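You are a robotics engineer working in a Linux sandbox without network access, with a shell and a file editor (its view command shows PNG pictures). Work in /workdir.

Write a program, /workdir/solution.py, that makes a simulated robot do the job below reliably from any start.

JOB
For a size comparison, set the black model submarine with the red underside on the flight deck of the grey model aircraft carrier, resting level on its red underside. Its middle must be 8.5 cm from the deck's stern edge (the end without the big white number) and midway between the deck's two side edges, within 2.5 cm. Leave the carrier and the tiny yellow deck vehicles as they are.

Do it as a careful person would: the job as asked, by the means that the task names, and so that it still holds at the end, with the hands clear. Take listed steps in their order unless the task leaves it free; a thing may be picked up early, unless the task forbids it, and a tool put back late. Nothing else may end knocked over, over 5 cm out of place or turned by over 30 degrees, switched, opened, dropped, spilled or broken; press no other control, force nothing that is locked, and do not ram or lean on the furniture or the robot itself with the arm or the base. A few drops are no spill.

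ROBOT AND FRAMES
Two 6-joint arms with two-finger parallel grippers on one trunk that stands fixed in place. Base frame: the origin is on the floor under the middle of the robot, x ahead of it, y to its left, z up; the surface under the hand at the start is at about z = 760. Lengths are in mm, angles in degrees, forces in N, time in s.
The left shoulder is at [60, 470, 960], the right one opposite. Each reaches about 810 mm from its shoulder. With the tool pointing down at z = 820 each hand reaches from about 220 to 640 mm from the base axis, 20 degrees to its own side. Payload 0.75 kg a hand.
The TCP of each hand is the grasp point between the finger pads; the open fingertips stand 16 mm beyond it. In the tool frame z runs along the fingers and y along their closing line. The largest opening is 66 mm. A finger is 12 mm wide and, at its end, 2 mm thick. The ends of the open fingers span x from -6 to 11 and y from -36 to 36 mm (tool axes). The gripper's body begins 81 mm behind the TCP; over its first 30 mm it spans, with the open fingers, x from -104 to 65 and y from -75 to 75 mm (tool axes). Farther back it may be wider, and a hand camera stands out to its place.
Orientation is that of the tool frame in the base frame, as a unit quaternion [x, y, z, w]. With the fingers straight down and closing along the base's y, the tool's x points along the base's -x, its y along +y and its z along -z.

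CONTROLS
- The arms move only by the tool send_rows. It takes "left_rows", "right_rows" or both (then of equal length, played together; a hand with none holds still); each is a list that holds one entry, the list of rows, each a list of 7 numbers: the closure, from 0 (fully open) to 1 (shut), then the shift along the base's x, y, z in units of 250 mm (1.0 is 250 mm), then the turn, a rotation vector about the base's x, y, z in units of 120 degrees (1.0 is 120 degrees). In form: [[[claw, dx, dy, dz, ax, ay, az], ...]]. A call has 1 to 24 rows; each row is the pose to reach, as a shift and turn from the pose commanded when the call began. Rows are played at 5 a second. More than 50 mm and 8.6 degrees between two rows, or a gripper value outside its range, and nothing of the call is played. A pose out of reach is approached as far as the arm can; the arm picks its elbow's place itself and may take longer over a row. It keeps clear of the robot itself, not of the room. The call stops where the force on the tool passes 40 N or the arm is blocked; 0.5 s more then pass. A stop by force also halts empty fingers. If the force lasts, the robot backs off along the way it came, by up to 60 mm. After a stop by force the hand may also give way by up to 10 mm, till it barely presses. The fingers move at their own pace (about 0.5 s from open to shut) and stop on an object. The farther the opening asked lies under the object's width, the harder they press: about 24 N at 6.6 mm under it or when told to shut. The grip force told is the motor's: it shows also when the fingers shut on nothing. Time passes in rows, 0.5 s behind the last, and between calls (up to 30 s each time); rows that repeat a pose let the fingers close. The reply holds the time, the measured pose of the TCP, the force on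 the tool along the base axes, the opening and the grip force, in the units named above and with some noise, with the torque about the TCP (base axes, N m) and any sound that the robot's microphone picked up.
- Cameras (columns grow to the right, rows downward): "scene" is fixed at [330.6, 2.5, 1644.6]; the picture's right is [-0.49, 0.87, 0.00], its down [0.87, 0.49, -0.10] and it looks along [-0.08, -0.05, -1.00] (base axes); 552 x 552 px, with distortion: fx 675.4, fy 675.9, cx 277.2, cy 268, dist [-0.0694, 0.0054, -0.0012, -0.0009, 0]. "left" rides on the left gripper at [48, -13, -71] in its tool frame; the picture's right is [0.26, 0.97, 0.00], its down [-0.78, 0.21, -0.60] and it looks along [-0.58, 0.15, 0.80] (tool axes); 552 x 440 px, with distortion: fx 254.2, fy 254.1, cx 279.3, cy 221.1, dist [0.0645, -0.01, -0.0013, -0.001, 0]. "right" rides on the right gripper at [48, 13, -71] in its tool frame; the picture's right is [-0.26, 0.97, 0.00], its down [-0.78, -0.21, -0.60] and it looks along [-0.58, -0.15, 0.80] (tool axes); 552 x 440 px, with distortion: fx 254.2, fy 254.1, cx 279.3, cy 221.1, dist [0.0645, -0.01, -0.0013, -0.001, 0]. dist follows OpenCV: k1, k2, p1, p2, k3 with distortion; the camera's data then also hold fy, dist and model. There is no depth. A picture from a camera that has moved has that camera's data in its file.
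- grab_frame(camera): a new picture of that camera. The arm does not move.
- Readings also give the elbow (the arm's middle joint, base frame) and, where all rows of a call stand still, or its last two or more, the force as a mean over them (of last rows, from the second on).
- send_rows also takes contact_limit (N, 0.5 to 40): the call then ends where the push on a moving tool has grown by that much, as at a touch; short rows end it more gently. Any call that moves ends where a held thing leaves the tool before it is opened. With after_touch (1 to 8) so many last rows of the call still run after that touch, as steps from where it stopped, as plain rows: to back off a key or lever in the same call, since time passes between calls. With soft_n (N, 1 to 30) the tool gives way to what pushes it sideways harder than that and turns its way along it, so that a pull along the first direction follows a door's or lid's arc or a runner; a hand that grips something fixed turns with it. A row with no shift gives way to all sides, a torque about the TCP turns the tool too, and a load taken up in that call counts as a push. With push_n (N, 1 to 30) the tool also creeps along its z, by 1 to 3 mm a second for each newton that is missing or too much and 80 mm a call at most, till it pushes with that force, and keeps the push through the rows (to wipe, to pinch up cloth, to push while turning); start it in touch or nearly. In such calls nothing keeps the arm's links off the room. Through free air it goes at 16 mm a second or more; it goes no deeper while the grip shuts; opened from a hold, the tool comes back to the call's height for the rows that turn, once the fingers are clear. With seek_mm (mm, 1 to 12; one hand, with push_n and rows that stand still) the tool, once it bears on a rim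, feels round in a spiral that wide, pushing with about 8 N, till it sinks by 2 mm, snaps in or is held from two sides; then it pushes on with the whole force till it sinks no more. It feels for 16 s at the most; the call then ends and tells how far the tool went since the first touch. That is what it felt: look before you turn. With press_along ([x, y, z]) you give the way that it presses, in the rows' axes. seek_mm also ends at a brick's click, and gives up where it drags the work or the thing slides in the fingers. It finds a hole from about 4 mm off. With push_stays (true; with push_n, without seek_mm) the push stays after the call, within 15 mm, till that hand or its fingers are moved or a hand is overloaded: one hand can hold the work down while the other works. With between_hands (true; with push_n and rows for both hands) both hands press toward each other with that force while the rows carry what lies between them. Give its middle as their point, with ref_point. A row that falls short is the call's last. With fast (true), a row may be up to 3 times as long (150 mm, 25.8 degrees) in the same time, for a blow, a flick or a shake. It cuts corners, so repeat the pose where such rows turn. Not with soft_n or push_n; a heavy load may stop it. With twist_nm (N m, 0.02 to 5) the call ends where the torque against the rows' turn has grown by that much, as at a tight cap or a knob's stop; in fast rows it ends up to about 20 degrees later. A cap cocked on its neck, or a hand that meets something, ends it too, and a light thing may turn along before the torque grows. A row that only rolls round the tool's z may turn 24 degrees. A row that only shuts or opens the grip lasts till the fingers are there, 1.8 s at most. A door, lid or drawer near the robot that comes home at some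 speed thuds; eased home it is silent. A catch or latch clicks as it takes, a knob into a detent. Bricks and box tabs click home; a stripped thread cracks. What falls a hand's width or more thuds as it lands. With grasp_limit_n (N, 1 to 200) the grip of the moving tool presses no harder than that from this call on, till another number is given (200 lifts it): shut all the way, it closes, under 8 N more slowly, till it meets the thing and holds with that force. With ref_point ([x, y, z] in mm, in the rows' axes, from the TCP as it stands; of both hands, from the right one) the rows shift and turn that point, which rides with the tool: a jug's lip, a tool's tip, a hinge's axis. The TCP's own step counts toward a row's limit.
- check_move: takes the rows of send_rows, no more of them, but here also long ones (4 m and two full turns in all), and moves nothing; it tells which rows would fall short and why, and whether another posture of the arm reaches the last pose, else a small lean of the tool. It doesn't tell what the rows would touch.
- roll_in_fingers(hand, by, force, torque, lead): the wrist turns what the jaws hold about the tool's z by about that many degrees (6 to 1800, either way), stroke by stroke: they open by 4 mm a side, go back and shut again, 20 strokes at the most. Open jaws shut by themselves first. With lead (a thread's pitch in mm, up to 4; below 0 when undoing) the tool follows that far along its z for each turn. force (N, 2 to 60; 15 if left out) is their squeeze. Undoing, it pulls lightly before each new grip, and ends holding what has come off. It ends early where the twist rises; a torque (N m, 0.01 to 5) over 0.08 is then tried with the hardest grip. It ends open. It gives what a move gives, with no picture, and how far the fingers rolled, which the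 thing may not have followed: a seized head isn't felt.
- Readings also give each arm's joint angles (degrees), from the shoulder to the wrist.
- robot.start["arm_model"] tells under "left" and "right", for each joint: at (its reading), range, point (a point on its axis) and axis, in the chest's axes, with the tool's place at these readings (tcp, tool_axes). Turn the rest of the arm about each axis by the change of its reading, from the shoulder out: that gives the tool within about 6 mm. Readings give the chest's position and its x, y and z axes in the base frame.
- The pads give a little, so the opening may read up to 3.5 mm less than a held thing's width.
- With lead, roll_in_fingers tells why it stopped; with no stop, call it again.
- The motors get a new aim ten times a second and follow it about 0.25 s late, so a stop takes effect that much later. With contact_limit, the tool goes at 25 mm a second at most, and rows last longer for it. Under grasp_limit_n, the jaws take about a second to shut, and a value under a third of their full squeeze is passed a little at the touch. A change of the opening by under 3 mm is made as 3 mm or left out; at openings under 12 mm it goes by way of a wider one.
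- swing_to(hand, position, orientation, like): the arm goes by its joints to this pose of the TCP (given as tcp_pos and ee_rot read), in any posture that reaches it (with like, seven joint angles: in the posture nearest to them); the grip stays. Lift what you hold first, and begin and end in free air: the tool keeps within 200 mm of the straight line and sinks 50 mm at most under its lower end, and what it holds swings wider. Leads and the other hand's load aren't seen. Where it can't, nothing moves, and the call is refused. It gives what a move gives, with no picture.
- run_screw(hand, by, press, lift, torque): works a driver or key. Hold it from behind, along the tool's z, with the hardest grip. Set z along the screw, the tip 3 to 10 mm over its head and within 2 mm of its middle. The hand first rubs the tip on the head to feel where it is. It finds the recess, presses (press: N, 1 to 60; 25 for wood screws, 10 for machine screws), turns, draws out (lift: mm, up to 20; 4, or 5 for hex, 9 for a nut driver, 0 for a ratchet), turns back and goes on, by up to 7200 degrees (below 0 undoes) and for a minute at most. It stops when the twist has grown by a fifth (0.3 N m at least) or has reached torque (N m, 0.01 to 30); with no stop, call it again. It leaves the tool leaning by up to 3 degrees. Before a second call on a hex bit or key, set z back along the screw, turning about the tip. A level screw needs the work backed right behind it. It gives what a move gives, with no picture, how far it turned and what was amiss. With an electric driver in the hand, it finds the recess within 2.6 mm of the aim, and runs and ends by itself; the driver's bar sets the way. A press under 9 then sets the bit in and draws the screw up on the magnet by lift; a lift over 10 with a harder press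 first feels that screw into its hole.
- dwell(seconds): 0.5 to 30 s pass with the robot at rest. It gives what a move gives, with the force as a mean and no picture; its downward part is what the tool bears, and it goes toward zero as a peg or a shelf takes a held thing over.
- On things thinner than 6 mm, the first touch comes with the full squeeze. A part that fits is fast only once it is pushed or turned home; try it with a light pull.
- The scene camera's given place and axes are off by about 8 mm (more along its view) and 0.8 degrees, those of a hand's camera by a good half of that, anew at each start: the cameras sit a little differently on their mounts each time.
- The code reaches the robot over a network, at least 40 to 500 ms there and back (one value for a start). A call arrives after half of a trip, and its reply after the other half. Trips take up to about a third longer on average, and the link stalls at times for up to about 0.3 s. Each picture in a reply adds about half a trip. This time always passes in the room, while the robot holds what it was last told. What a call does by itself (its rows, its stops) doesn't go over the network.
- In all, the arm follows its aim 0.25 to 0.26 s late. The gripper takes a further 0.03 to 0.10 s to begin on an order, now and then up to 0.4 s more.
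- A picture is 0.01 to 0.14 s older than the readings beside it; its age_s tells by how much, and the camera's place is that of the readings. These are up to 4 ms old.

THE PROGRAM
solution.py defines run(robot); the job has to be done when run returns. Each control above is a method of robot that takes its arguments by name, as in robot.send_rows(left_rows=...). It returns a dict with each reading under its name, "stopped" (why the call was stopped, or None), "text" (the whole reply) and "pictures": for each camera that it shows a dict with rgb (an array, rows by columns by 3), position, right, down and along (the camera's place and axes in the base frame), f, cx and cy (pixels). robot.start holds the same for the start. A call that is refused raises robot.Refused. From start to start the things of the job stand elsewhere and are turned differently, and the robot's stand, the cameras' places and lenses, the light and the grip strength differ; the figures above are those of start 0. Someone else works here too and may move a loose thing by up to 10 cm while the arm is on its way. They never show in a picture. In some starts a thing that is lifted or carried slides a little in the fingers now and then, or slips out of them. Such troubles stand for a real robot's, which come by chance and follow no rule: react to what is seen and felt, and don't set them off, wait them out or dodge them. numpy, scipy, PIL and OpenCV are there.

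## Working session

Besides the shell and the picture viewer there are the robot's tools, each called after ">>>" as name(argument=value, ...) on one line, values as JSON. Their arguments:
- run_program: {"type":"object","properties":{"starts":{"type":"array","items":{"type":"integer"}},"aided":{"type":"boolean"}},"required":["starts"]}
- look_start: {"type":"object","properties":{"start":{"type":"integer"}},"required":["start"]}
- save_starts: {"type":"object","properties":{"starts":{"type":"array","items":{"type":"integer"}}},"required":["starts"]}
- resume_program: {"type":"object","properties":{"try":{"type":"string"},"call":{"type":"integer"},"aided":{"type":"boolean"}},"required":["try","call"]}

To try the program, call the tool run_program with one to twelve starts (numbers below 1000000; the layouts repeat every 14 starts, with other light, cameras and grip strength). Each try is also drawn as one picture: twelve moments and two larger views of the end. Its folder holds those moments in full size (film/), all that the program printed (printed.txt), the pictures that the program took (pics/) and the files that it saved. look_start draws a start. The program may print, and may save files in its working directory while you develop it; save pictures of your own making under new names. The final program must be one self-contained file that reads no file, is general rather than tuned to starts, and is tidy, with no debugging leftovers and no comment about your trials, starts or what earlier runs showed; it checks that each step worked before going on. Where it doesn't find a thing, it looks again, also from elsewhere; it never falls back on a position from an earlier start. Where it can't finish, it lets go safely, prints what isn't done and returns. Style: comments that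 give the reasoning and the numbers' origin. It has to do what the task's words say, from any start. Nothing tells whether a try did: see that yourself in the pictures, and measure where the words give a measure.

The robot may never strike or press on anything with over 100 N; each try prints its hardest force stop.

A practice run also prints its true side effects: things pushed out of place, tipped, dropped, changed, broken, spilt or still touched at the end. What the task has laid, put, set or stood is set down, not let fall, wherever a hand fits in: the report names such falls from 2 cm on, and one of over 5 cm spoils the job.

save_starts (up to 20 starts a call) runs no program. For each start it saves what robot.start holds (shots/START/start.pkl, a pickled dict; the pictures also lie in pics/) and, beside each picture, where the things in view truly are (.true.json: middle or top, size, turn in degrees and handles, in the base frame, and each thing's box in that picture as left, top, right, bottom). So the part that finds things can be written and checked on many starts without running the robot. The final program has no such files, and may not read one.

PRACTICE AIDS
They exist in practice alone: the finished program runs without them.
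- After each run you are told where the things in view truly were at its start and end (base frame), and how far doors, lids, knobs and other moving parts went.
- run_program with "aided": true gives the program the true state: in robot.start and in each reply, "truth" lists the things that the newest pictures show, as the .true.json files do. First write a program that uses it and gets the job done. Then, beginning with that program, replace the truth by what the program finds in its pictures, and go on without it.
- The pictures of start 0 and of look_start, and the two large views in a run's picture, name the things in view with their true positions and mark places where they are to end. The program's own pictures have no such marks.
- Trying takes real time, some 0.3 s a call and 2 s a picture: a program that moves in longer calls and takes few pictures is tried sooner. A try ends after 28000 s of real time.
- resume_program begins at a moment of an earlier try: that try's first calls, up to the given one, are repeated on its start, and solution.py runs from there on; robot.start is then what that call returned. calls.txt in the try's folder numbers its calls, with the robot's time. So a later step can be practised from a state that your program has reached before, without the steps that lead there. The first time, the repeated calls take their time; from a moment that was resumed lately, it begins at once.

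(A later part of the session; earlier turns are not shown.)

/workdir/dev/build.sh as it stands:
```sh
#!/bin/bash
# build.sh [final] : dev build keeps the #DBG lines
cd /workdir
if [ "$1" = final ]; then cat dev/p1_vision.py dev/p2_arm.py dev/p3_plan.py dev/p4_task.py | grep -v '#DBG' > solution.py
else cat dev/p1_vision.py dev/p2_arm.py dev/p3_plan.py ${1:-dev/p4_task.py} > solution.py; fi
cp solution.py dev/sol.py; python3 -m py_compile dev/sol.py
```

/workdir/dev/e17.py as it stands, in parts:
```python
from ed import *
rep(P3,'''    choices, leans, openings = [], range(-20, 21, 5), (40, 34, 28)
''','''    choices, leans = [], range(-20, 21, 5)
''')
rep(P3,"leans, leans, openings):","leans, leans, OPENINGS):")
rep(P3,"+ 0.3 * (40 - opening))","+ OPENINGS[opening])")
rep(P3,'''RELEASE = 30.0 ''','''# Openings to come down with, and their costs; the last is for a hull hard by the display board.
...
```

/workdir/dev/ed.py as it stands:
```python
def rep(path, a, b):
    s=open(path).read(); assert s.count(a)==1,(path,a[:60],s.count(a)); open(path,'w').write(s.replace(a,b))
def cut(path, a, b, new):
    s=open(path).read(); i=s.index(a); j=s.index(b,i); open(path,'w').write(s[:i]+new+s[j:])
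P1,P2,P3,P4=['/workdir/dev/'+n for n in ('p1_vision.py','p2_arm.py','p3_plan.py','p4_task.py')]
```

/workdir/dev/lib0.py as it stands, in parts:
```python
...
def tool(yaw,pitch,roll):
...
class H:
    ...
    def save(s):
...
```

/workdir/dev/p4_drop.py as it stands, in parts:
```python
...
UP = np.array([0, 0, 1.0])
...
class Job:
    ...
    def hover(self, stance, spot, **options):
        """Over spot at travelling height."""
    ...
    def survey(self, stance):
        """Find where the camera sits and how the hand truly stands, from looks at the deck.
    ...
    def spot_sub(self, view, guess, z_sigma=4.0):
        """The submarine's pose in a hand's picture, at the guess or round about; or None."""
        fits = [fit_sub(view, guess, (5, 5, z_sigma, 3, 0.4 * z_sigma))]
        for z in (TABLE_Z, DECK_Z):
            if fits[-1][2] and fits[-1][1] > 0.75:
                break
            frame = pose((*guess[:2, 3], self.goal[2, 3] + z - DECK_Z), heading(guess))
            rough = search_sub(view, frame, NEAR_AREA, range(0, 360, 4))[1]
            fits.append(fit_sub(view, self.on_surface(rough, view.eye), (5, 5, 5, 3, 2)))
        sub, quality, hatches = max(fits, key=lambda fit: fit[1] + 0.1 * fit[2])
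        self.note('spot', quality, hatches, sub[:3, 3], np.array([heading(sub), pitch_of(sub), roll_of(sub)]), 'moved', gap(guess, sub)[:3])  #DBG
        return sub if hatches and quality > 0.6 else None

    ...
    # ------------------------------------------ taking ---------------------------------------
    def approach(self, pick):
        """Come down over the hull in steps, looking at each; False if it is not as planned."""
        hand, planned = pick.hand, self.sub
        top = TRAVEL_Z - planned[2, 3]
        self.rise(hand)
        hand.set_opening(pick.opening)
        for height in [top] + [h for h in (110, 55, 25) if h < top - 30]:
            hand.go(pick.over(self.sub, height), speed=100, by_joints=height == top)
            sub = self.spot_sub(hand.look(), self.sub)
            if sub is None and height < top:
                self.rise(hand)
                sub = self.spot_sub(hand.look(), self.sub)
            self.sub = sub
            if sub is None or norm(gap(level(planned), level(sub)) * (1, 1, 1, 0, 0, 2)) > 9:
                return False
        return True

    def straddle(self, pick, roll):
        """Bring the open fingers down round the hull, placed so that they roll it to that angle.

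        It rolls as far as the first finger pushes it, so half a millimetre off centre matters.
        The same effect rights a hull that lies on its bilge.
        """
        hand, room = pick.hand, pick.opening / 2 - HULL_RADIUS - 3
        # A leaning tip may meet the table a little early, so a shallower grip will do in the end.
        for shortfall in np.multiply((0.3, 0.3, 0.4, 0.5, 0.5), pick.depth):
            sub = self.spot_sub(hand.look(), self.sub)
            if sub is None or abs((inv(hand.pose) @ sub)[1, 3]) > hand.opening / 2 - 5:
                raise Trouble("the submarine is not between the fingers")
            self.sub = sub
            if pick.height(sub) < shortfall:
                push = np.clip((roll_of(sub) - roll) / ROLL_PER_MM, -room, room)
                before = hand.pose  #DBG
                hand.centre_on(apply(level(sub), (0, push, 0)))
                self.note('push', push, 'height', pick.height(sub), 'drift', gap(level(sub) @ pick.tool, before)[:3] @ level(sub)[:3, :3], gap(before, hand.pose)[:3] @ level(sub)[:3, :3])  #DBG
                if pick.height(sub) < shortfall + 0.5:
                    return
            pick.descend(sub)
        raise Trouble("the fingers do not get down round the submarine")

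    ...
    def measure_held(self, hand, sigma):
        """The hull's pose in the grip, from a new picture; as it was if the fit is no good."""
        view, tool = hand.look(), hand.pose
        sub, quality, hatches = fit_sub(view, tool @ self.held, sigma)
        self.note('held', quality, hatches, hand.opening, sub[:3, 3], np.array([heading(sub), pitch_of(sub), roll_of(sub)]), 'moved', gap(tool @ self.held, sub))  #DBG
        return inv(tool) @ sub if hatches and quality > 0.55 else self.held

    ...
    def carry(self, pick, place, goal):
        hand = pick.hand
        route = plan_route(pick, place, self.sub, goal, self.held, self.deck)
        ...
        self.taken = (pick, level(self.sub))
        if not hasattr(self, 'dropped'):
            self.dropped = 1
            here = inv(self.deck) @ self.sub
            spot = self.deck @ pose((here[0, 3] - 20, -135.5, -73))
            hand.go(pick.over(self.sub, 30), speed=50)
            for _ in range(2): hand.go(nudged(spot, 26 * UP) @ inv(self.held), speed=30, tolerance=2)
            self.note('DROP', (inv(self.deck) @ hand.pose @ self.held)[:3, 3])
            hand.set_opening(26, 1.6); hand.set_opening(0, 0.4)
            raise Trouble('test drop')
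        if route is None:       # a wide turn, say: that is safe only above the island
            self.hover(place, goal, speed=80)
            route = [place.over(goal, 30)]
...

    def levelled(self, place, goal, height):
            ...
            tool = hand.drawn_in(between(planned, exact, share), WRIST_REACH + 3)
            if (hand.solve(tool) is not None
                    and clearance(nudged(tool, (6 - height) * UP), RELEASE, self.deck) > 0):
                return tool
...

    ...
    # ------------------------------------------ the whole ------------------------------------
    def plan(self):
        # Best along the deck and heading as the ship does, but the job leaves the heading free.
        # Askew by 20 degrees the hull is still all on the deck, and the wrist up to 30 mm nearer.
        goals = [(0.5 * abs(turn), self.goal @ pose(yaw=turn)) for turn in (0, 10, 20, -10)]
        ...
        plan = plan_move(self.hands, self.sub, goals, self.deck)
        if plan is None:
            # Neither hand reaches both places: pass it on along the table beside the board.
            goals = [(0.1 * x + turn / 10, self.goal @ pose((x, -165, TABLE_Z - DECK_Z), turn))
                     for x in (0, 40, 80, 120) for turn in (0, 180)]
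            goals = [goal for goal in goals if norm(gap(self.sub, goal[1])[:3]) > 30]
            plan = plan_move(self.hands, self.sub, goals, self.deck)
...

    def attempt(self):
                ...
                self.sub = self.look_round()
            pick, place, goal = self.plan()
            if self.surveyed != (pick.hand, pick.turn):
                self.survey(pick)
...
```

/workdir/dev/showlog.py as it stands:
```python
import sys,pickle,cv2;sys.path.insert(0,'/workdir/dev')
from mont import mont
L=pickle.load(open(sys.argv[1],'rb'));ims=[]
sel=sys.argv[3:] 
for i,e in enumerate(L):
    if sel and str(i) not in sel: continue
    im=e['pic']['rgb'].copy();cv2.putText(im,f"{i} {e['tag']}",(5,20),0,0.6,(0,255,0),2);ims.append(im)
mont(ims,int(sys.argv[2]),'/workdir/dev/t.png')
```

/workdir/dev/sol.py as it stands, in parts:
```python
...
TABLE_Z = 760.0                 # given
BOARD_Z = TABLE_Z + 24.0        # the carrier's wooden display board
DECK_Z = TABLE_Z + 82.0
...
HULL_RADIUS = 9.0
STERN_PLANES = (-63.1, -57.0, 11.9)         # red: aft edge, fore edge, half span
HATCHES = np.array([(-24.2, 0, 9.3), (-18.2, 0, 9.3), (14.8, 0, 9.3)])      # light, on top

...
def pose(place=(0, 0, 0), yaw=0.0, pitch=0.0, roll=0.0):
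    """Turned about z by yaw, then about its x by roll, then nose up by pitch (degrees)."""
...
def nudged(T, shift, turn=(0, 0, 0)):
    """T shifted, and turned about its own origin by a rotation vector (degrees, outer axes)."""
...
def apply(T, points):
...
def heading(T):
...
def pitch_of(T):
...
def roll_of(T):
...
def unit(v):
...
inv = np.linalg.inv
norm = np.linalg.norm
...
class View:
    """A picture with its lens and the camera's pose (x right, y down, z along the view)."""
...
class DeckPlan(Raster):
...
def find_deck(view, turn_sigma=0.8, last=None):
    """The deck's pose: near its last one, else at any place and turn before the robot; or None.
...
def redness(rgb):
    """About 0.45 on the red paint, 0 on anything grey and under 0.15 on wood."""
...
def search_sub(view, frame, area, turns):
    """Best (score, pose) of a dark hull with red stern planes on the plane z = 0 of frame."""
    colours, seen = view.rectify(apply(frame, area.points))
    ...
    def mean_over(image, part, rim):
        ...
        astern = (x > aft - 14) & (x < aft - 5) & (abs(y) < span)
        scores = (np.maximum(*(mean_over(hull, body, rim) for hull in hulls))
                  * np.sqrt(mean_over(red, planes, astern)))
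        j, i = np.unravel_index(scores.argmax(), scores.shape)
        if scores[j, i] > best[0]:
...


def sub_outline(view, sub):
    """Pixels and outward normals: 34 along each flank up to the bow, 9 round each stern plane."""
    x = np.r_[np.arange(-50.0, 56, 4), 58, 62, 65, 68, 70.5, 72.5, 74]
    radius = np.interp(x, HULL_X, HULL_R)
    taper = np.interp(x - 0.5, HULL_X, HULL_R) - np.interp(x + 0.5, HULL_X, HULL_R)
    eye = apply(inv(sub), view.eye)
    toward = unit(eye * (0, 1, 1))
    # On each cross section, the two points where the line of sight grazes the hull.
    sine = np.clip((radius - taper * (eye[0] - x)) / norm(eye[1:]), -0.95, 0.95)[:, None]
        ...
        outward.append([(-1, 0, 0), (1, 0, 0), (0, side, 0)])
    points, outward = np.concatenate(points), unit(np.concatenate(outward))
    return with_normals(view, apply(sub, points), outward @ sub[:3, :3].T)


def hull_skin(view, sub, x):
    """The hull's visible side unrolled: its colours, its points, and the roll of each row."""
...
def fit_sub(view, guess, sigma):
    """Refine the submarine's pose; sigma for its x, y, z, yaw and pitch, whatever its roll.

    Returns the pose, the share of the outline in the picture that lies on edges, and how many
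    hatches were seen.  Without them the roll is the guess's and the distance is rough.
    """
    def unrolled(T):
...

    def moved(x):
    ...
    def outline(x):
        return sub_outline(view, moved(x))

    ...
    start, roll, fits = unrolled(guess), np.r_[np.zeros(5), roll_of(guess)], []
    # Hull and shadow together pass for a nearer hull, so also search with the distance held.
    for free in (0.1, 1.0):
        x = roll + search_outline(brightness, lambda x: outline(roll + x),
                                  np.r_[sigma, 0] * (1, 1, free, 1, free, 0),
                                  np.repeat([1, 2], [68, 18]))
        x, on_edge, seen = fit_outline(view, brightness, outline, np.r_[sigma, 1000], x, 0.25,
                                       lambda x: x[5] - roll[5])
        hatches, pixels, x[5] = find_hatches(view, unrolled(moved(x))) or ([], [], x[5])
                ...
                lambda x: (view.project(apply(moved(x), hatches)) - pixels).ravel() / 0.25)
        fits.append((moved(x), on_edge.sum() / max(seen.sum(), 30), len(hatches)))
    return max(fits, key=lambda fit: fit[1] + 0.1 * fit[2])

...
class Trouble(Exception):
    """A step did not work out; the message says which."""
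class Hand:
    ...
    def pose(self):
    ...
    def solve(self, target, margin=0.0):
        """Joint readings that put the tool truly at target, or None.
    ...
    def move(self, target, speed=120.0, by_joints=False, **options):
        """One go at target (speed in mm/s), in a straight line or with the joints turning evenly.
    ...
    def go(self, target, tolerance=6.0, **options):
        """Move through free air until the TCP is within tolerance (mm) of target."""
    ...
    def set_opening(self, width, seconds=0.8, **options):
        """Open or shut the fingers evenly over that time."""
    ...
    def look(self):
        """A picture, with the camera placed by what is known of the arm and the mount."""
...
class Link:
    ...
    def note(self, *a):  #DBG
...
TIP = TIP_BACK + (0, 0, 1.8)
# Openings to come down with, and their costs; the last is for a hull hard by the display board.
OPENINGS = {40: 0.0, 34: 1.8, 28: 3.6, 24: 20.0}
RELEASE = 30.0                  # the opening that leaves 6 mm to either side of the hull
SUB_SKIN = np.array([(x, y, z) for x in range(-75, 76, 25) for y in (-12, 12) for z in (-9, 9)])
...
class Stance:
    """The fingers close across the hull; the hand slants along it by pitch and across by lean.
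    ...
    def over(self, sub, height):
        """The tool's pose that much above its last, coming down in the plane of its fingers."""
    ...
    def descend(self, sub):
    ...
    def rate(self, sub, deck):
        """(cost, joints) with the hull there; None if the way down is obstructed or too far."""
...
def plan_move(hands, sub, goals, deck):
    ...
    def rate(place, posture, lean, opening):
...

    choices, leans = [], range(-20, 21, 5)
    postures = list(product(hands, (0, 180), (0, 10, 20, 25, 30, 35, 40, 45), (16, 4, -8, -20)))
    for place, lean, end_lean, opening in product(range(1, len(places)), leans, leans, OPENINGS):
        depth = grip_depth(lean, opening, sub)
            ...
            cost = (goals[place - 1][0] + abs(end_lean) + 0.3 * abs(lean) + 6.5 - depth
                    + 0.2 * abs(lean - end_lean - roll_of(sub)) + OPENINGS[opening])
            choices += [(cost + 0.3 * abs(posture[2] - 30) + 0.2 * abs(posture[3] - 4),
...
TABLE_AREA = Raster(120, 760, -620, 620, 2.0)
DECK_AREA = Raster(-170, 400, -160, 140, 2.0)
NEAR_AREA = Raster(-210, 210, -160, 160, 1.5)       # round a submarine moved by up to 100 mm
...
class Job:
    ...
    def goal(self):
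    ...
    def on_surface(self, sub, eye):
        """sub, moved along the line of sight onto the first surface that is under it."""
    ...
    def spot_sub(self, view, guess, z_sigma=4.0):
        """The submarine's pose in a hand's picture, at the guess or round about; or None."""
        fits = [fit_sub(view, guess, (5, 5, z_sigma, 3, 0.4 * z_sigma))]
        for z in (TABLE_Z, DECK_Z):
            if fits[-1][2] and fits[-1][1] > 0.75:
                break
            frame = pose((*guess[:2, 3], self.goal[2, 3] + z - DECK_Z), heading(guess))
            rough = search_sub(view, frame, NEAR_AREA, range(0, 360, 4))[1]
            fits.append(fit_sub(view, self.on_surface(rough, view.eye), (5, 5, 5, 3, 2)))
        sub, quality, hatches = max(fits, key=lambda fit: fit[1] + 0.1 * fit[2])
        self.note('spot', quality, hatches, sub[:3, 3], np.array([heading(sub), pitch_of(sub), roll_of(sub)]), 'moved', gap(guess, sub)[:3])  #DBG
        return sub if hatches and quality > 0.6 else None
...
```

View /workdir/dev/t.png

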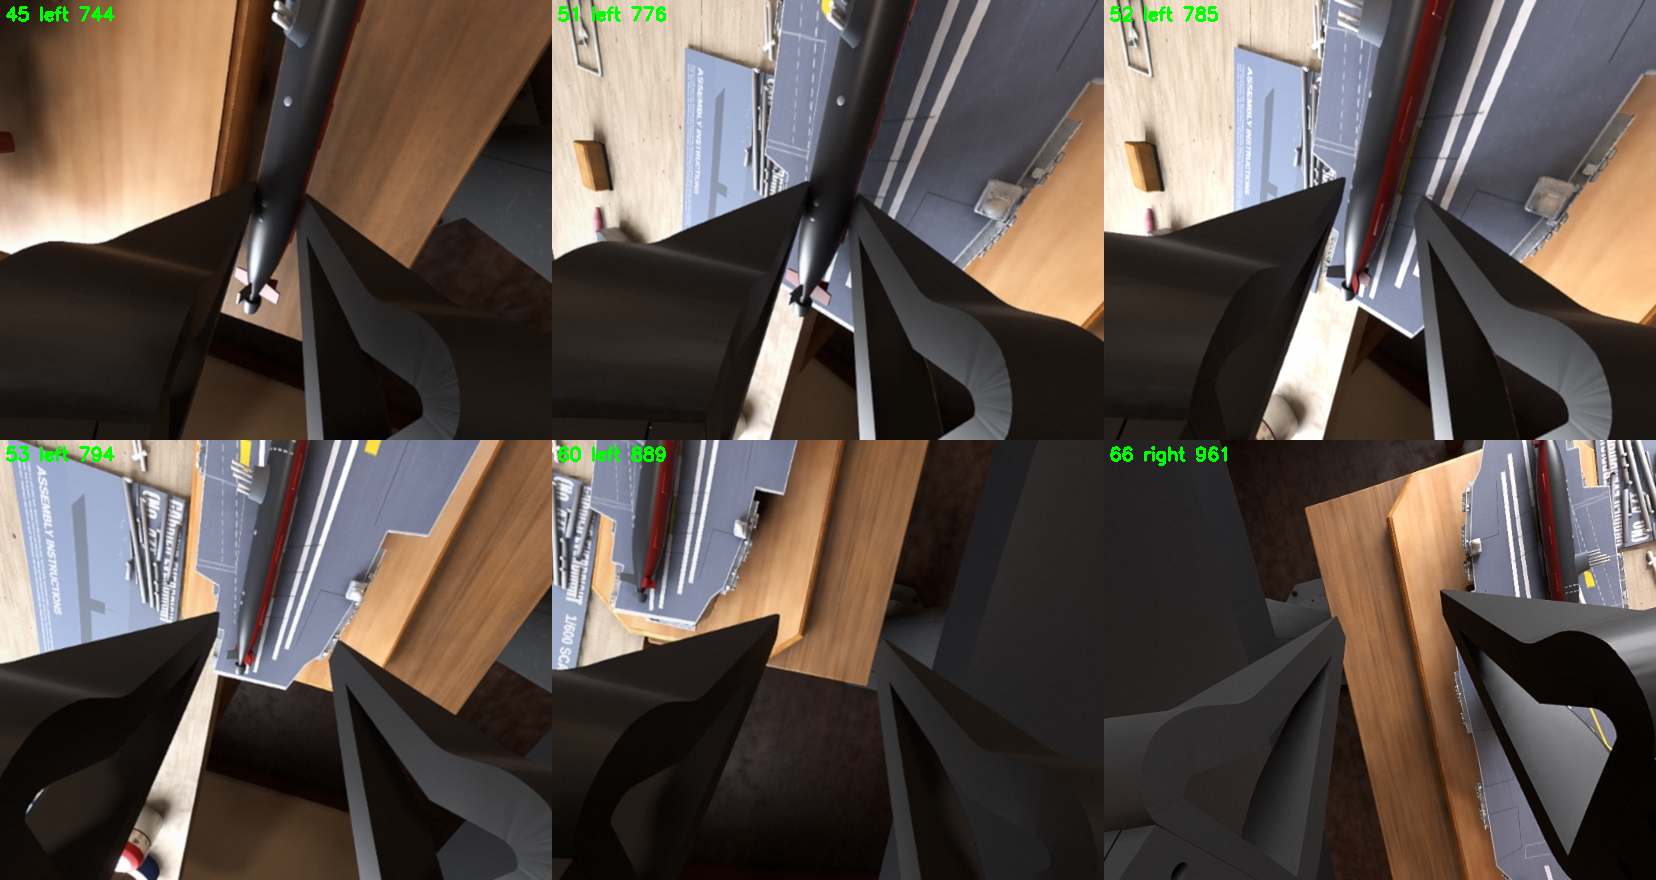

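```bash
cd /workdir; dev/build.sh; cat > dev/s2.py <<'EOF'
import sys,pickle;sys.path.insert(0,'/workdir/dev')
from sol import *
from PIL import Image
np.set_printoptions(suppress=True,precision=2,linewidth=220)
out=[]
for run,idx,g in (('022_start135',52,None),('022_start135',53,None),('022_start135',54,None),('022_start135',66,pose((469,-15,851),-90.7)),('019_start59',23,0),('019_start59',26,0),('019_start59',27,0),('018_start50',15,0),('018_start50',17,0),('018_start50',19,0),('022_start135',45,1),('022_start135',48,1)):
    log=pickle.load(open(f'runs/{run}/log.pkl','rb'));e=log[idx]
    v=View(e['pic']);v.pose=e['pose']
    t=[o for o in e['truth'] if o['name']=='model submarine'][0]
    if g is None: g=pose((462,-12,850),-90.3,roll=-50)
    elif isinstance(g,int): g=e['job']['sub'] if g==0 else e['tool']@e['job']['held']
    else: g=g@pose(roll=-50)
    s,q,h=fit_sub(v,g,(5,5,2,3,1))
    u=pose(s[:3,3],heading(s),pitch_of(s))
    c,_,rolls=hull_skin(v,u,np.arange(-30.,50))
    red=np.median(redness(c),1)
    k=np.where(red>0.2)[0]
    print(run,idx,'tilt',t['tilt'],s[:3,3],'roll %.0f'%roll_of(s),'q %.2f'%q,h,'view %.0f'%rolls.mean(),'red',rolls[k[[0,-1]]] if len(k) else None,'max %.2f'%red.max(), 'black %.2f'%np.percentile(red,30))
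    im=cv2.resize((255*(c/255)**0.6).astype(np.uint8),(240,178));out.append(im)
Image.fromarray(np.vstack([np.hstack(out[k:k+4]) for k in (0,4,8)])).save('dev/t.png')
EOF
OMP_NUM_THREADS=1 python3 dev/s2.py
```

```text
022_start135 52 tilt 42 [463.86 -12.8  849.7 ] roll -28 q 0.69 3 view 30 red [42.26 94.76] max 0.43 black 0.02
022_start135 53 tilt 50 [453.92  -9.23 854.03] roll -50 q 0.63 0 view 5 red [-44.1  -9.6] max 0.43 black 0.04
022_start135 54 tilt 50 [454.32  -9.23 854.03] roll -50 q 0.59 0 view 5 red [-44.31  -9.81] max 0.44 black 0.04
022_start135 66 tilt 50 [456.54  -8.64 848.81] roll -40 q 0.76 3 view 24 red [-41.56 -10.06] max 0.37 black 0.04
019_start59 23 tilt 50 [343.8   89.96 766.5 ] roll -48 q 0.90 3 view -8 red [35.84 58.34] max 0.33 black 0.03
019_start59 26 tilt 50 [343.96  89.69 769.36] roll -48 q 0.76 3 view -11 red [36.72 54.72] max 0.42 black 0.03
019_start59 27 tilt 50 [343.95  89.51 769.2 ] roll -49 q 0.69 3 view -13 red [36.61 53.11] max 0.42 black 0.03
018_start50 15 tilt 41 [246.4  251.05 764.28] roll 38 q 0.99 3 view 7 red [-59.06 -44.06] max 0.30 black 0.01
018_start50 17 tilt 41 [246.08 252.24 766.13] roll 42 q 0.90 3 view 10 red [-56.04 -39.54] max 0.40 black 0.01
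018_start50 19 tilt 41 [246.4  252.55 766.37] roll 43 q 0.91 3 view 14 red [-52.06 -40.06] max 0.40 black 0.01
022_start135 45 tilt 21 [313.73 -11.16 789.23] roll -20 q 0.52 2 view 7 red [65.64 73.14] max 0.25 black 0.02
022_start135 48 tilt 27 [450.59 -17.28 877.92] roll -26 q 0.67 3 view 2 red [58.72 67.72] max 0.26 black 0.02
```

View /workdir/dev/t.png

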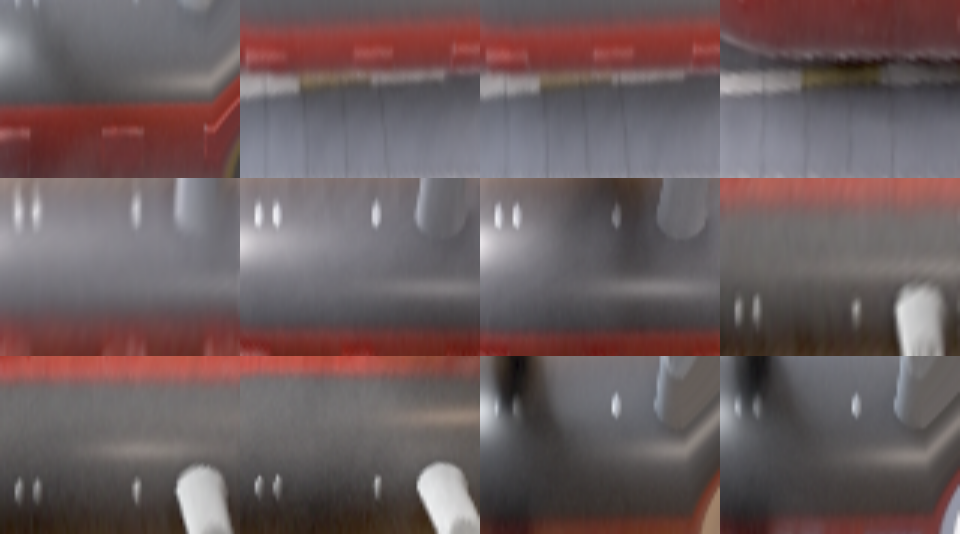

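```bash
cd /workdir/dev; cp sol.py sol_old.py; mkdir -p bak16; cp p[1-4]_*.py bak16/; cat > e18.py <<'EOF'
from ed import *
rep(P1,'''HATCHES = np.array(''','''WATERLINE = 84.0                            # degrees round the hull from its top to the red
ON_ITS_SIDE = 50.0                          # the roll at which its sail or fins stop it
HATCHES = np.array(''')
rep(P1,'''    """Best (score, pose) of a dark hull with red stern planes on the plane z = 0 of frame."""''',
'''    """Best (score, pose) of a dark hull on the plane z = 0 of frame.

    Its stern planes must show red; or, as when it lies on its side, a whole flank.
    """''')
rep(P1,'''        scores = (np.maximum(*(mean_over(hull, body, rim) for hull in hulls))
                  * np.sqrt(mean_over(red, planes, astern)))
''','''        reds = [mean_over(red, planes, astern)]
        reds.append(2 * np.minimum(*(mean_over(red, body & end, rim) for end in (x < 0, x > 0))))
        scores = (np.maximum(*(mean_over(hull, body, rim) for hull in hulls))
                  * np.sqrt(np.maximum(*reds)))
''')
rep(P1,'''def sub_outline(view, sub):
    """Pixels and outward normals: 34 along each flank up to the bow, 9 round each stern plane."""
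''','''def facing_roll(view, sub):
    """How far round the hull from its top the camera looks at it (degrees)."""
    eye = apply(inv(sub), view.eye)
    return np.degrees(np.arctan2(-eye[1], eye[2]))


def sub_outline(view, sub, red_side):
    """Pixels and outward normals: 34 along each flank up to the bow, 9 round each stern plane.

    Unless red_side is 0, 22 more follow along the waterline on that side.
    """
''')
rep(P1,'''    points, outward = np.concatenate(points), unit(np.concatenate(outward))
    return with''','''    if red_side:
        turned = pose(roll=red_side * WATERLINE)
        points.append(apply(turned, np.c_[x, 0 * x, radius][3:25]))
        outward.append([red_side * turned[:3, 1]] * 22)
    points, outward = np.concatenate(points), unit(np.concatenate(outward))
    return with''')
rep(P1,'''    eye = apply(inv(sub), view.eye)
    rolls = np.degrees(np.arctan2(-eye[1], eye[2])) + np.arange(-66, 66.1, 1.5)
''','''    rolls = facing_roll(view, sub) + np.arange(-66, 66.1, 1.5)
''')
rep(P1,'''    Returns the pose, the share of the outline in the picture that lies on edges, and how many
    hatches were seen.  Without them the roll is the guess's and the distance is rough.
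''','''    Returns the pose, the share of the outline in the picture that lies on edges, and how many
    marks were seen: hatches, and the waterline for two.  Without any the roll is the guess's.
''')
rep(P1,"return sub_outline(view, moved(x))","return sub_outline(view, moved(x), red_side)")
rep(P1,'''    # Hull and shadow together pass''','''    # Seen from over 35 degrees off its top, the red shows as a strip of 2 mm and more.
    off_top = facing_roll(view, guess)
    red_side = np.sign(off_top) if abs(off_top) > 35 else 0
    weights = np.repeat([1, 2, 2], [68, 18, 22 if red_side else 0])
    # Hull and shadow together pass''')
rep(P1,'''                                  np.r_[sigma, 0] * (1, 1, free, 1, free, 0),
                                  np.repeat([1, 2], [68, 18]))
''','''                                  np.r_[sigma, 0] * (1, 1, free, 1, free, 0), weights)
''')
rep(P1,"lambda x: x[5] - roll[5])","lambda x: (x[5] - roll[5]) / (6 if red_side else 1))")
rep(P1,'''        fits.append((moved(x), on_edge.sum() / max(seen.sum(), 30), len(hatches)))
''','''        marks = len(hatches) + 2 * (on_edge[86:].sum() > 11)
        fits.append((moved(x), on_edge.sum() / max(seen.sum(), 30), marks))
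''')
rep(P4,'''        fits = [fit_sub(view, guess, (5, 5, z_sigma, 3, 0.4 * z_sigma))]
        for z in (TABLE_Z, DECK_Z):
            if fits[-1][2] and fits[-1][1] > 0.75:
                break
            frame = pose((*guess[:2, 3], self.goal[2, 3] + z - DECK_Z), heading(guess))
            rough = search_sub(view, frame, NEAR_AREA, range(0, 360, 4))[1]
            fits.append(fit_sub(view, self.on_surface(rough, view.eye), (5, 5, 5, 3, 2)))
        sub, quality, hatches = max(fits, key=lambda fit: fit[1] + 0.1 * fit[2])
''','''        def guesses():
            yield guess, z_sigma
            found = []
            for z in (TABLE_Z, DECK_Z):
                frame = pose((*guess[:2, 3], self.goal[2, 3] + z - DECK_Z), heading(guess))
                score, rough = search_sub(view, frame, NEAR_AREA, range(0, 360, 4))
                found.append((score, self.on_surface(rough, view.eye)))
                yield found[-1][1], 5.0
            # On its side, its bow is hard to tell from its stern.
            rough = max(found, key=lambda item: item[0])[1]
            for turn, side in product((0, 180), (1, -1)):
                yield rough @ pose(yaw=turn, roll=side * ON_ITS_SIDE), 2.0

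        fits = []
        for start, sigma in guesses():
            fits.append(fit_sub(view, start, (5, 5, sigma, 3, 0.4 * sigma)))
            self.note('   fit', fits[-1][1], fits[-1][2], start[:3, 3], heading(start), roll_of(start), '->', fits[-1][0][:3, 3], heading(fits[-1][0]), roll_of(fits[-1][0]))  #DBG
            if fits[-1][2] and fits[-1][1] > 0.75 and len(fits) < 4:
                break
        sub, quality, hatches = max(fits, key=lambda fit: fit[1] + 0.1 * fit[2])
''')
EOF
python3 e18.py; cd ..; dev/build.sh; cat > dev/s3.py <<'EOF'
import sys,pickle,time;sys.path.insert(0,'/workdir/dev')
from sol import *
import os
np.set_printoptions(suppress=True,precision=1,linewidth=220)
run=sys.argv[1];log=pickle.load(open(f'/workdir/runs/{run}/log.pkl','rb'));os.chdir('/tmp')
class R:pass
r=R();r.start=pickle.load(open(f'/workdir/shots/0/start.pkl','rb'));job=Job(r)
V='v' in sys.argv
job.note=lambda *a:(V or a[0]=='spot') and print('   ',*[round(float(x),2) if isinstance(x,(float,np.floating)) else x for x in a])
for i in [int(a) for a in sys.argv[2:] if a!='v']:
    e=log[i];v=View(e['pic']);t=[o for o in e['truth'] if o['name']=='model submarine'][0]
    print(i,e['tag'],t['centre'],t['yaw'],t['tilt'])
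    if e['cam']=='scene':
        job.deck=find_deck(v)
        for frame, area in ((pose((0, 0, TABLE_Z + HULL_RADIUS)), TABLE_AREA),(job.goal, DECK_AREA)):
            s,sub=search_sub(v,frame,area,range(0,360,4));print('   ',round(float(s),2),sub[:3,3],round(heading(sub)))
        continue
    v.pose=e['pose'];job.deck=e['job']['deck'];g=e['job']['sub']
    if g is None or norm(g[:2,3]-t['centre'][:2])>110: g=pose(np.array(t['centre'])+(-60,40,-6),t['yaw']+180)
    job.spot_sub(v,g)
EOF
(OMP_NUM_THREADS=1 python3 dev/s3.py 022_start135 v 52 53 55 > /tmp/a.txt &); OMP_NUM_THREADS=1 python3 dev/s3.py 022_start135 60 61 65 66 67 23 27 32; cat /tmp/a.txt
```

```text
60 left 889 [479.0, -13.0, 856.0] 90.0 50
    spot 0.6 4 [468.1  -4.3 843.5] [-91.    0.5  59.6] moved [ 49.1 -31.3  -6.5]
61 left 898 [479.0, -13.0, 856.0] 90.0 50
    spot 0.65 0 [ 472.5 -106.2  844. ] [-78.5  -2.8  -0. ] moved [  53.5 -133.2   -6. ]
65 right 950 [479.0, -13.0, 856.0] 90.0 50
    spot 0.43 0 [ 471.9 -105.5  850.3] [ 63.    0.9 -50. ] moved [  52.9 -132.5    0.3]
66 right 961 [479.0, -13.0, 856.0] 90.0 50
    spot 0.67 2 [473.2 -16.5 845.7] [88.5 -0.4 48.6] moved [ 54.2 -43.5  -4.3]
67 right 970 [479.0, -13.0, 856.0] 90.0 50
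    spot 0.62 2 [ 464.5 -170.9  845.1] [100.4  -0.4   9.4] moved [  45.5 -197.9   -4.9]
23 right 380 [328.0, -2.0, 777.0] 90.0 0
    spot 0.64 3 [317.8  -9.2 766.3] [-91.5   2.9 -49.7] moved [-8.3  1.8 -1.5]
27 left 451 [328.0, -2.0, 777.0] 90.0 0
    spot 0.55 2 [313.1  -2.7 774.6] [-96.8   0.1 -20.8] moved [ 0.3 -1.   9.1]
32 right 564 [328.0, -2.0, 777.0] 90.0 0
    spot 0.65 3 [345.5  -0.7 758.5] [-90.2  -0.4 -42.7] moved [20.5  8.  -9.7]
52 left 785 [477.0, -13.0, 857.0] 90.0 42
       fit 0.68 3 [455.9 -12.9 848.7] -90.27 0.42 -> [463.9 -12.8 849.7] -91.45 -28.94
       fit 0.66 3 [459.5 -17.  848.7] -90.27 0.0 -> [463.9 -12.8 849.7] -91.49 -28.98
       fit 0.68 3 [456.4  -2.4 848.7] -90.27 0.0 -> [463.9 -12.8 849.7] -91.51 -28.37
       fit 0.66 3 [459.5 -17.  848.7] -90.27 50.0 -> [463.9 -12.8 849.6] -91.36 -28.84
       fit 0.62 5 [459.5 -17.  848.7] -90.27 -50.0 -> [462.9 -12.6 850.1] -89.68 -44.8
       fit 0.77 2 [459.5 -17.  848.7] 89.73 50.0 -> [462.9 -16.8 850.7] 89.07 43.78
       fit 0.76 0 [459.5 -17.  848.7] 89.73 -50.0 -> [462.3 -19.1 851.7] 90.38 -50.0
    spot 0.62 5 [462.9 -12.6 850.1] [-89.7  -1.  -44.8] moved [7.  0.3 1.4]
53 left 794 [479.0, -13.0, 856.0] 90.0 50
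       fit 0.55 0 [455.9 -12.9 848.7] -90.27 0.42 -> [453.8 -11.1 853.6] -90.71 0.36
       fit 0.55 0 [456.4 -24.5 848.7] -90.27 0.0 -> [453.8 -13.1 854.1] -90.74 -0.04
       fit 0.55 0 [459.4  -6.9 848.7] -90.27 0.0 -> [453.9  -8.7 850.5] -90.45 -0.14
       fit 0.65 2 [456.4 -24.5 848.7] -90.27 50.0 -> [453.8 -14.6 850.8] -90.57 71.35
       fit 0.78 5 [456.4 -24.5 848.7] -90.27 -50.0 -> [465.4 -12.6 848.7] -90.16 -48.89
       fit 0.67 4 [456.4 -24.5 848.7] 89.73 50.0 -> [465.4  -9.2 848.5] 89.37 49.44
       fit 0.61 2 [456.4 -24.5 848.7] 89.73 -50.0 -> [453.7 -13.5 853.3] 89.12 -73.67
    spot 0.78 5 [465.4 -12.6 848.7] [-90.2  -0.4 -48.9] moved [ 9.5  0.3 -0. ]
55 scene 817 [479.0, -13.0, 856.0] 90.0 50
    0.39 [502.   0. 769.] 88
    0.36 [466.2 -10.6 851. ] 90
```

```bash
cd /workdir; python3 dev/showlog.py runs/022_start135/log.pkl 3 18 23 27 32 39 41
```

```text
(no output)
```

View /workdir/dev/t.png

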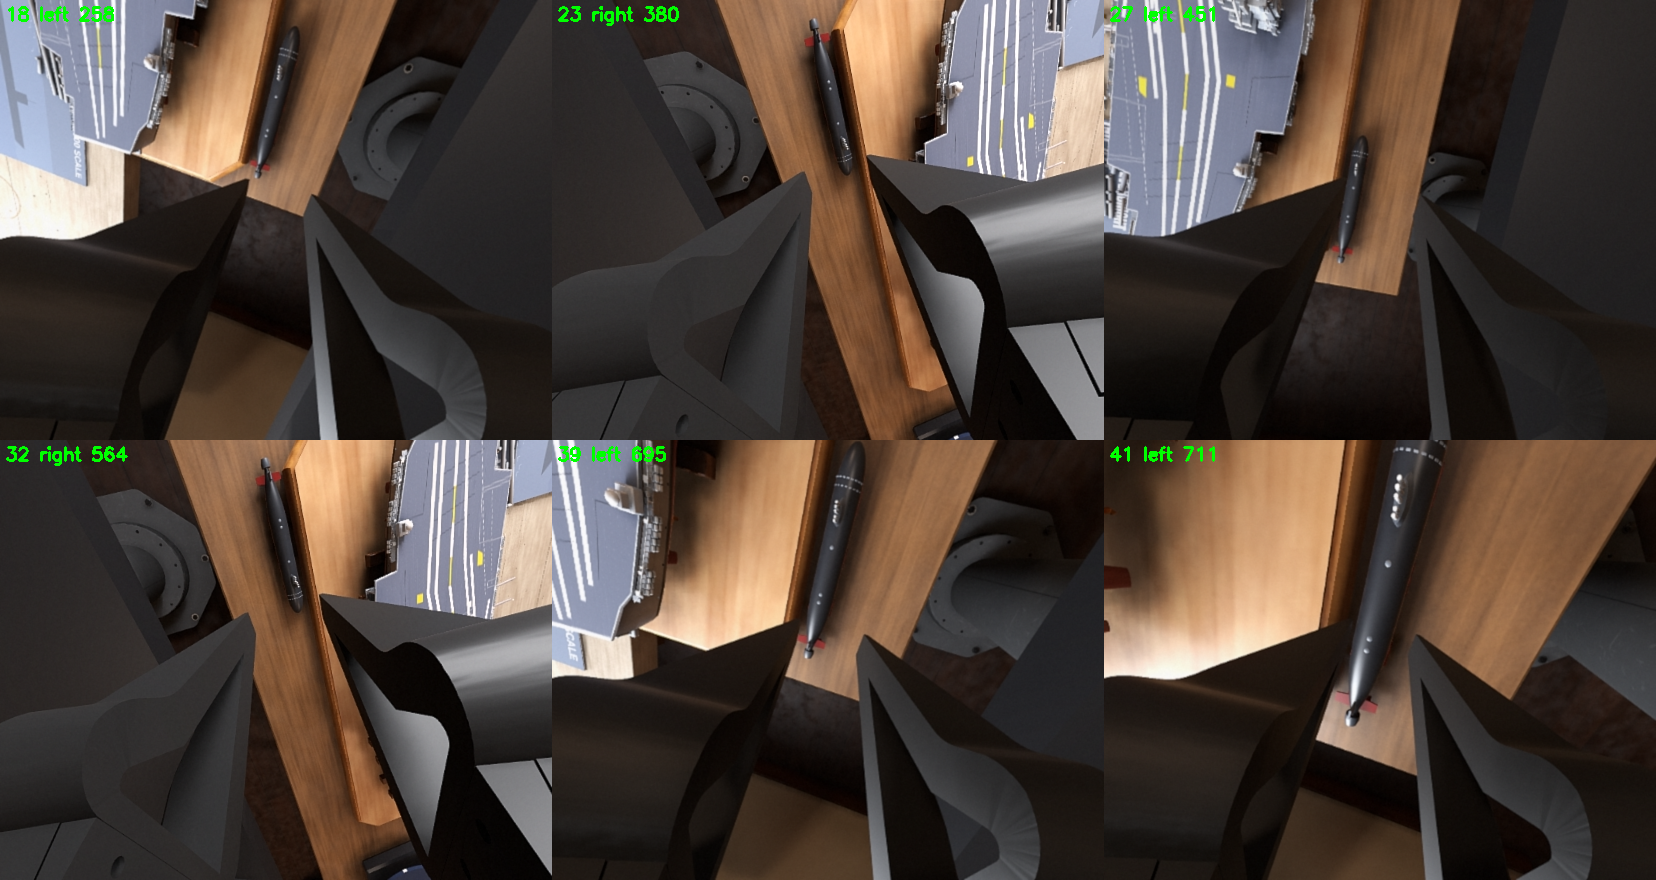

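```bash
cd /workdir/dev; cat > e19.py <<'EOF'
from ed import *
rep(P3,'''# Openings to come down with, and their costs; the last is for a hull hard by the display board.
OPENINGS = {40: 0.0, 34: 1.8, 28: 3.6, 24: 20.0}
''','')
rep(P3,"    choices, leans = [], range(-20, 21, 5)\n","    choices, leans, openings = [], range(-20, 21, 5), (40, 34, 28)\n")
rep(P3,"leans, leans, OPENINGS):","leans, leans, openings):")
rep(P3,"+ OPENINGS[opening])","+ 0.3 * (40 - opening))")
rep(P1,'''        marks = len(hatches) + 2 * (on_edge[86:].sum() > 11)
        fits.append((moved(x), on_edge.sum() / max(seen.sum(), 30), marks))
''','''        waterline = on_edge[86:].sum() > 11
        # Hatches far round to one side, with no red on the other, tell of an outline gone astray.
        astray = abs(facing_roll(view, moved(x))) > 45 and not waterline
        marks = 0 if astray else len(hatches) + 2 * waterline
        fits.append((moved(x), on_edge.sum() / max(seen.sum(), 30), marks))
''')
rep(P4,'''            fits.append(fit_sub(view, start, (5, 5, sigma, 3, 0.4 * sigma)))
''','''            fits.append(fit_sub(view, start, sigma))
''')
rep(P4,"yield guess, z_sigma\n","yield guess, (5, 5, z_sigma, 3, 0.4 * z_sigma)\n")
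rep(P4,"yield found[-1][1], 5.0\n","yield found[-1][1], (5, 5, 5, 3, 2)\n")
rep(P4,"roll=side * ON_ITS_SIDE), 2.0\n","roll=side * ON_ITS_SIDE), (12, 5, 2, 3, 0.8)\n")
rep(P4,"sub, quality, hatches = max(fits","sub, quality, marks = max(fits")
rep(P4,"self.note('spot', quality, hatches,","self.note('spot', quality, marks,")
rep(P4,"return sub if hatches and quality > 0.6","return sub if marks and quality > 0.6")
rep(P4,"sub, quality, hatches = fit_sub(view, tool","sub, quality, marks = fit_sub(view, tool")
rep(P4,"self.note('held', quality, hatches,","self.note('held', quality, marks,")
rep(P4,"if hatches and quality > 0.55","if marks and quality > 0.55")
rep(P4,'''            if sub is None or abs((inv(hand.pose) @ sub)[1, 3]) > hand.opening / 2 - 5:
''','''            if (sub is None or abs((inv(hand.pose) @ sub)[1, 3]) > hand.opening / 2 - 5
                    or abs(heading(inv(self.sub) @ sub)) > 20):
''')
rep(P4,'''            if (hand.solve(tool) is not None
''','''            # Leaning by over 17 degrees, the lower finger is a ramp for the hull as it opens.
            if (abs(tool[2, 1]) < 0.3 and hand.solve(tool) is not None
''')
rep(P4,'''    def approach(self, pick):''','''    def sweep(self):
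        """Push a hull that lies hard by the display board out into the open, with shut fingers.

        It comes to lie on its side, and the grip rights it again.
        """
        def beside(y, **turn):
            return self.goal @ pose((x, y, TABLE_Z - DECK_Z), **turn)

        (x, _, _), turn = (inv(self.deck) @ self.sub)[:3, 3], heading(inv(self.deck) @ self.sub)
        # Leaning by 20 degrees, the finger's back is upright; at 123 it is 3 mm off the board.
        stances = [Stance(*posture, 0, 20, 0, 0)
                   for posture in product(self.hands, (0, 180), (30, 20, 40, 10, 0))]
        rated = [(rate[0], stance) for stance in stances
                 if (rate := stance.rate(beside(-123), self.deck))]
        if not rated:
            raise Trouble("no hand gets in between the submarine and the display board")
        stance = min(rated, key=lambda item: item[0])[1]
        hand = stance.hand
        self.note('PLAN sweep', stance.text)  #DBG
        if self.surveyed != (hand, stance.turn):
            self.survey(stance)
        self.hover(stance, beside(-123))
        hand.set_opening(1)
        # The first stroke may only bear on the hull's shoulder and roll it a little way.
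        for y in (-123, -126):
            hand.go(stance.over(beside(y), 25), speed=60, tolerance=2)
            stance.descend(beside(y))
            self.note('groove', (inv(beside(y) @ stance.tool) @ hand.pose)[:3, 3]); hand.look()  #DBG
            hand.move(nudged(hand.pose, -26 * self.deck[:3, 1]), speed=20)
            hand.go(nudged(hand.pose, 30 * UP), speed=60)
        hand.set_opening(40)
        self.sub = beside(-163, yaw=turn) @ pose(roll=ON_ITS_SIDE * np.cos(np.radians(turn)))

    def approach(self, pick):''')
rep(P4,'''    def plan(self):
''','''    def plan(self):
        """As plan_move gives it; None for a hull that has to be got off the board first."""
''')
rep(P4,'''        if plan is None:
            # Neither''','''        if plan is None:
            _, y, z = (inv(self.goal) @ self.sub)[:3, 3]
            if -145 < y < 0 and z < BOARD_Z - DECK_Z - 10:
                return None
            # Neither''')
rep(P4,'''            pick, place, goal = self.plan()
''','''            if (plan := self.plan()) is None:
                self.sweep()
                continue
            pick, place, goal = plan
''')
EOF
python3 e19.py; cat > mkdrop.py <<'EOF'
s=open('p4_task.py').read()
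a="        if route is None:       # a wide"
assert a in s
s=s.replace(a,'''        if not hasattr(self, 'dropped'):
            self.dropped = 1
            here = inv(self.deck) @ self.sub
            spot = self.deck @ pose((here[0, 3] - 20, -135.5, -73))
            hand.go(pick.over(self.sub, 30), speed=50)
            for _ in range(2): hand.go(nudged(spot, 28 * UP) @ inv(self.held), speed=30, tolerance=2)
            self.note('DROP', (inv(self.deck) @ hand.pose @ self.held)[:3, 3])
            hand.set_opening(26, 1.6); hand.set_opening(0, 0.4)
            raise Trouble('test drop')
'''+a)
open('p4_drop.py','w').write(s)
EOF
python3 mkdrop.py; cd ..; dev/build.sh; (OMP_NUM_THREADS=1 python3 dev/s3.py 022_start135 52 53 60 66 > /tmp/a.txt &); OMP_NUM_THREADS=1 python3 dev/s3.py 022_start135 18 23 27 32 39;  OMP_NUM_THREADS=1 python3 dev/s3.py 019_start59 22 23 27; cat /tmp/a.txt; OMP_NUM_THREADS=1 python3 dev/s3.py 018_start50 14 15 19
```

```text
18 left 258 [328.0, -2.0, 777.0] 90.0 0
    spot 0.72 0 [308.   -5.1 773.9] [-89.3  -0.5  -0.1] moved [-16.   -0.9   7.3]
23 right 380 [328.0, -2.0, 777.0] 90.0 0
    spot 0.64 0 [317.8  -9.2 766.3] [-91.5   2.9 -49.7] moved [-8.3  1.8 -1.5]
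27 left 451 [328.0, -2.0, 777.0] 90.0 0
    spot 0.55 2 [313.1  -2.7 774.6] [-96.8   0.1 -20.8] moved [ 0.3 -1.   9.1]
32 right 564 [328.0, -2.0, 777.0] 90.0 0
    spot 0.72 0 [317.1  -6.7 758.8] [-94.1   2.4 -46.7] moved [-7.9  2.1 -9.5]
39 left 695 [328.0, -2.0, 777.0] 90.0 0
    spot 0.63 3 [321.9  -1.3 767.2] [-90.1   0.1   2.1] moved [-0.9  0.8  0.2]
22 left 230 [349.0, 88.0, 774.0] 96.0 50
    spot 0.8 5 [344.7  90.  768.4] [-83.9   0.2 -46.9] moved [-19.2  47.9  -0.5]
23 left 245 [349.0, 88.0, 774.0] 96.0 50
    spot 0.93 5 [343.8  90.  765.6] [-83.7   1.  -48.4] moved [-0.7 -0.3 -2.2]
27 left 279 [349.0, 88.0, 774.0] 96.0 50
    spot 0.77 5 [344.   89.5 769.4] [-83.7   0.8 -48.5] moved [ 0.  -0.2  0.1]
52 left 785 [477.0, -13.0, 857.0] 90.0 42
    spot 0.79 2 [462.2 -14.4 851.8] [89.3 -0.6 44.4] moved [ 6.3 -1.5  3.1]
53 left 794 [479.0, -13.0, 856.0] 90.0 50
    spot 0.79 5 [465.4 -12.5 848.6] [-90.2  -0.5 -48.8] moved [ 9.5  0.4 -0.2]
60 left 889 [479.0, -13.0, 856.0] 90.0 50
    spot 0.83 2 [458.7 -21.8 857.9] [89.5  0.1 56. ] moved [ 39.7 -48.8   7.9]
66 right 961 [479.0, -13.0, 856.0] 90.0 50
    spot 0.53 4 [470.7  -9.2 849.1] [-91.6   2.3  51.4] moved [ 51.7 -36.2  -0.9]
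14 left 166 [254.0, 250.0, 775.0] 133.0 41
    spot 0.47 4 [240.3 257.1 763.4] [133.2  -0.3 -39.9] moved [-3.9 -0.6 -6.7]
15 left 180 [254.0, 250.0, 775.0] 133.0 41
    spot 0.99 3 [246.4 251.1 763.9] [-47.4  -0.2  38.1] moved [ 1.5 -5.5 -4.5]
19 left 203 [254.0, 250.0, 775.0] 133.0 41
    spot 0.94 3 [246.4 252.5 766.5] [-47.1  -0.   42.8] moved [-0.1  0.2  0.5]
```

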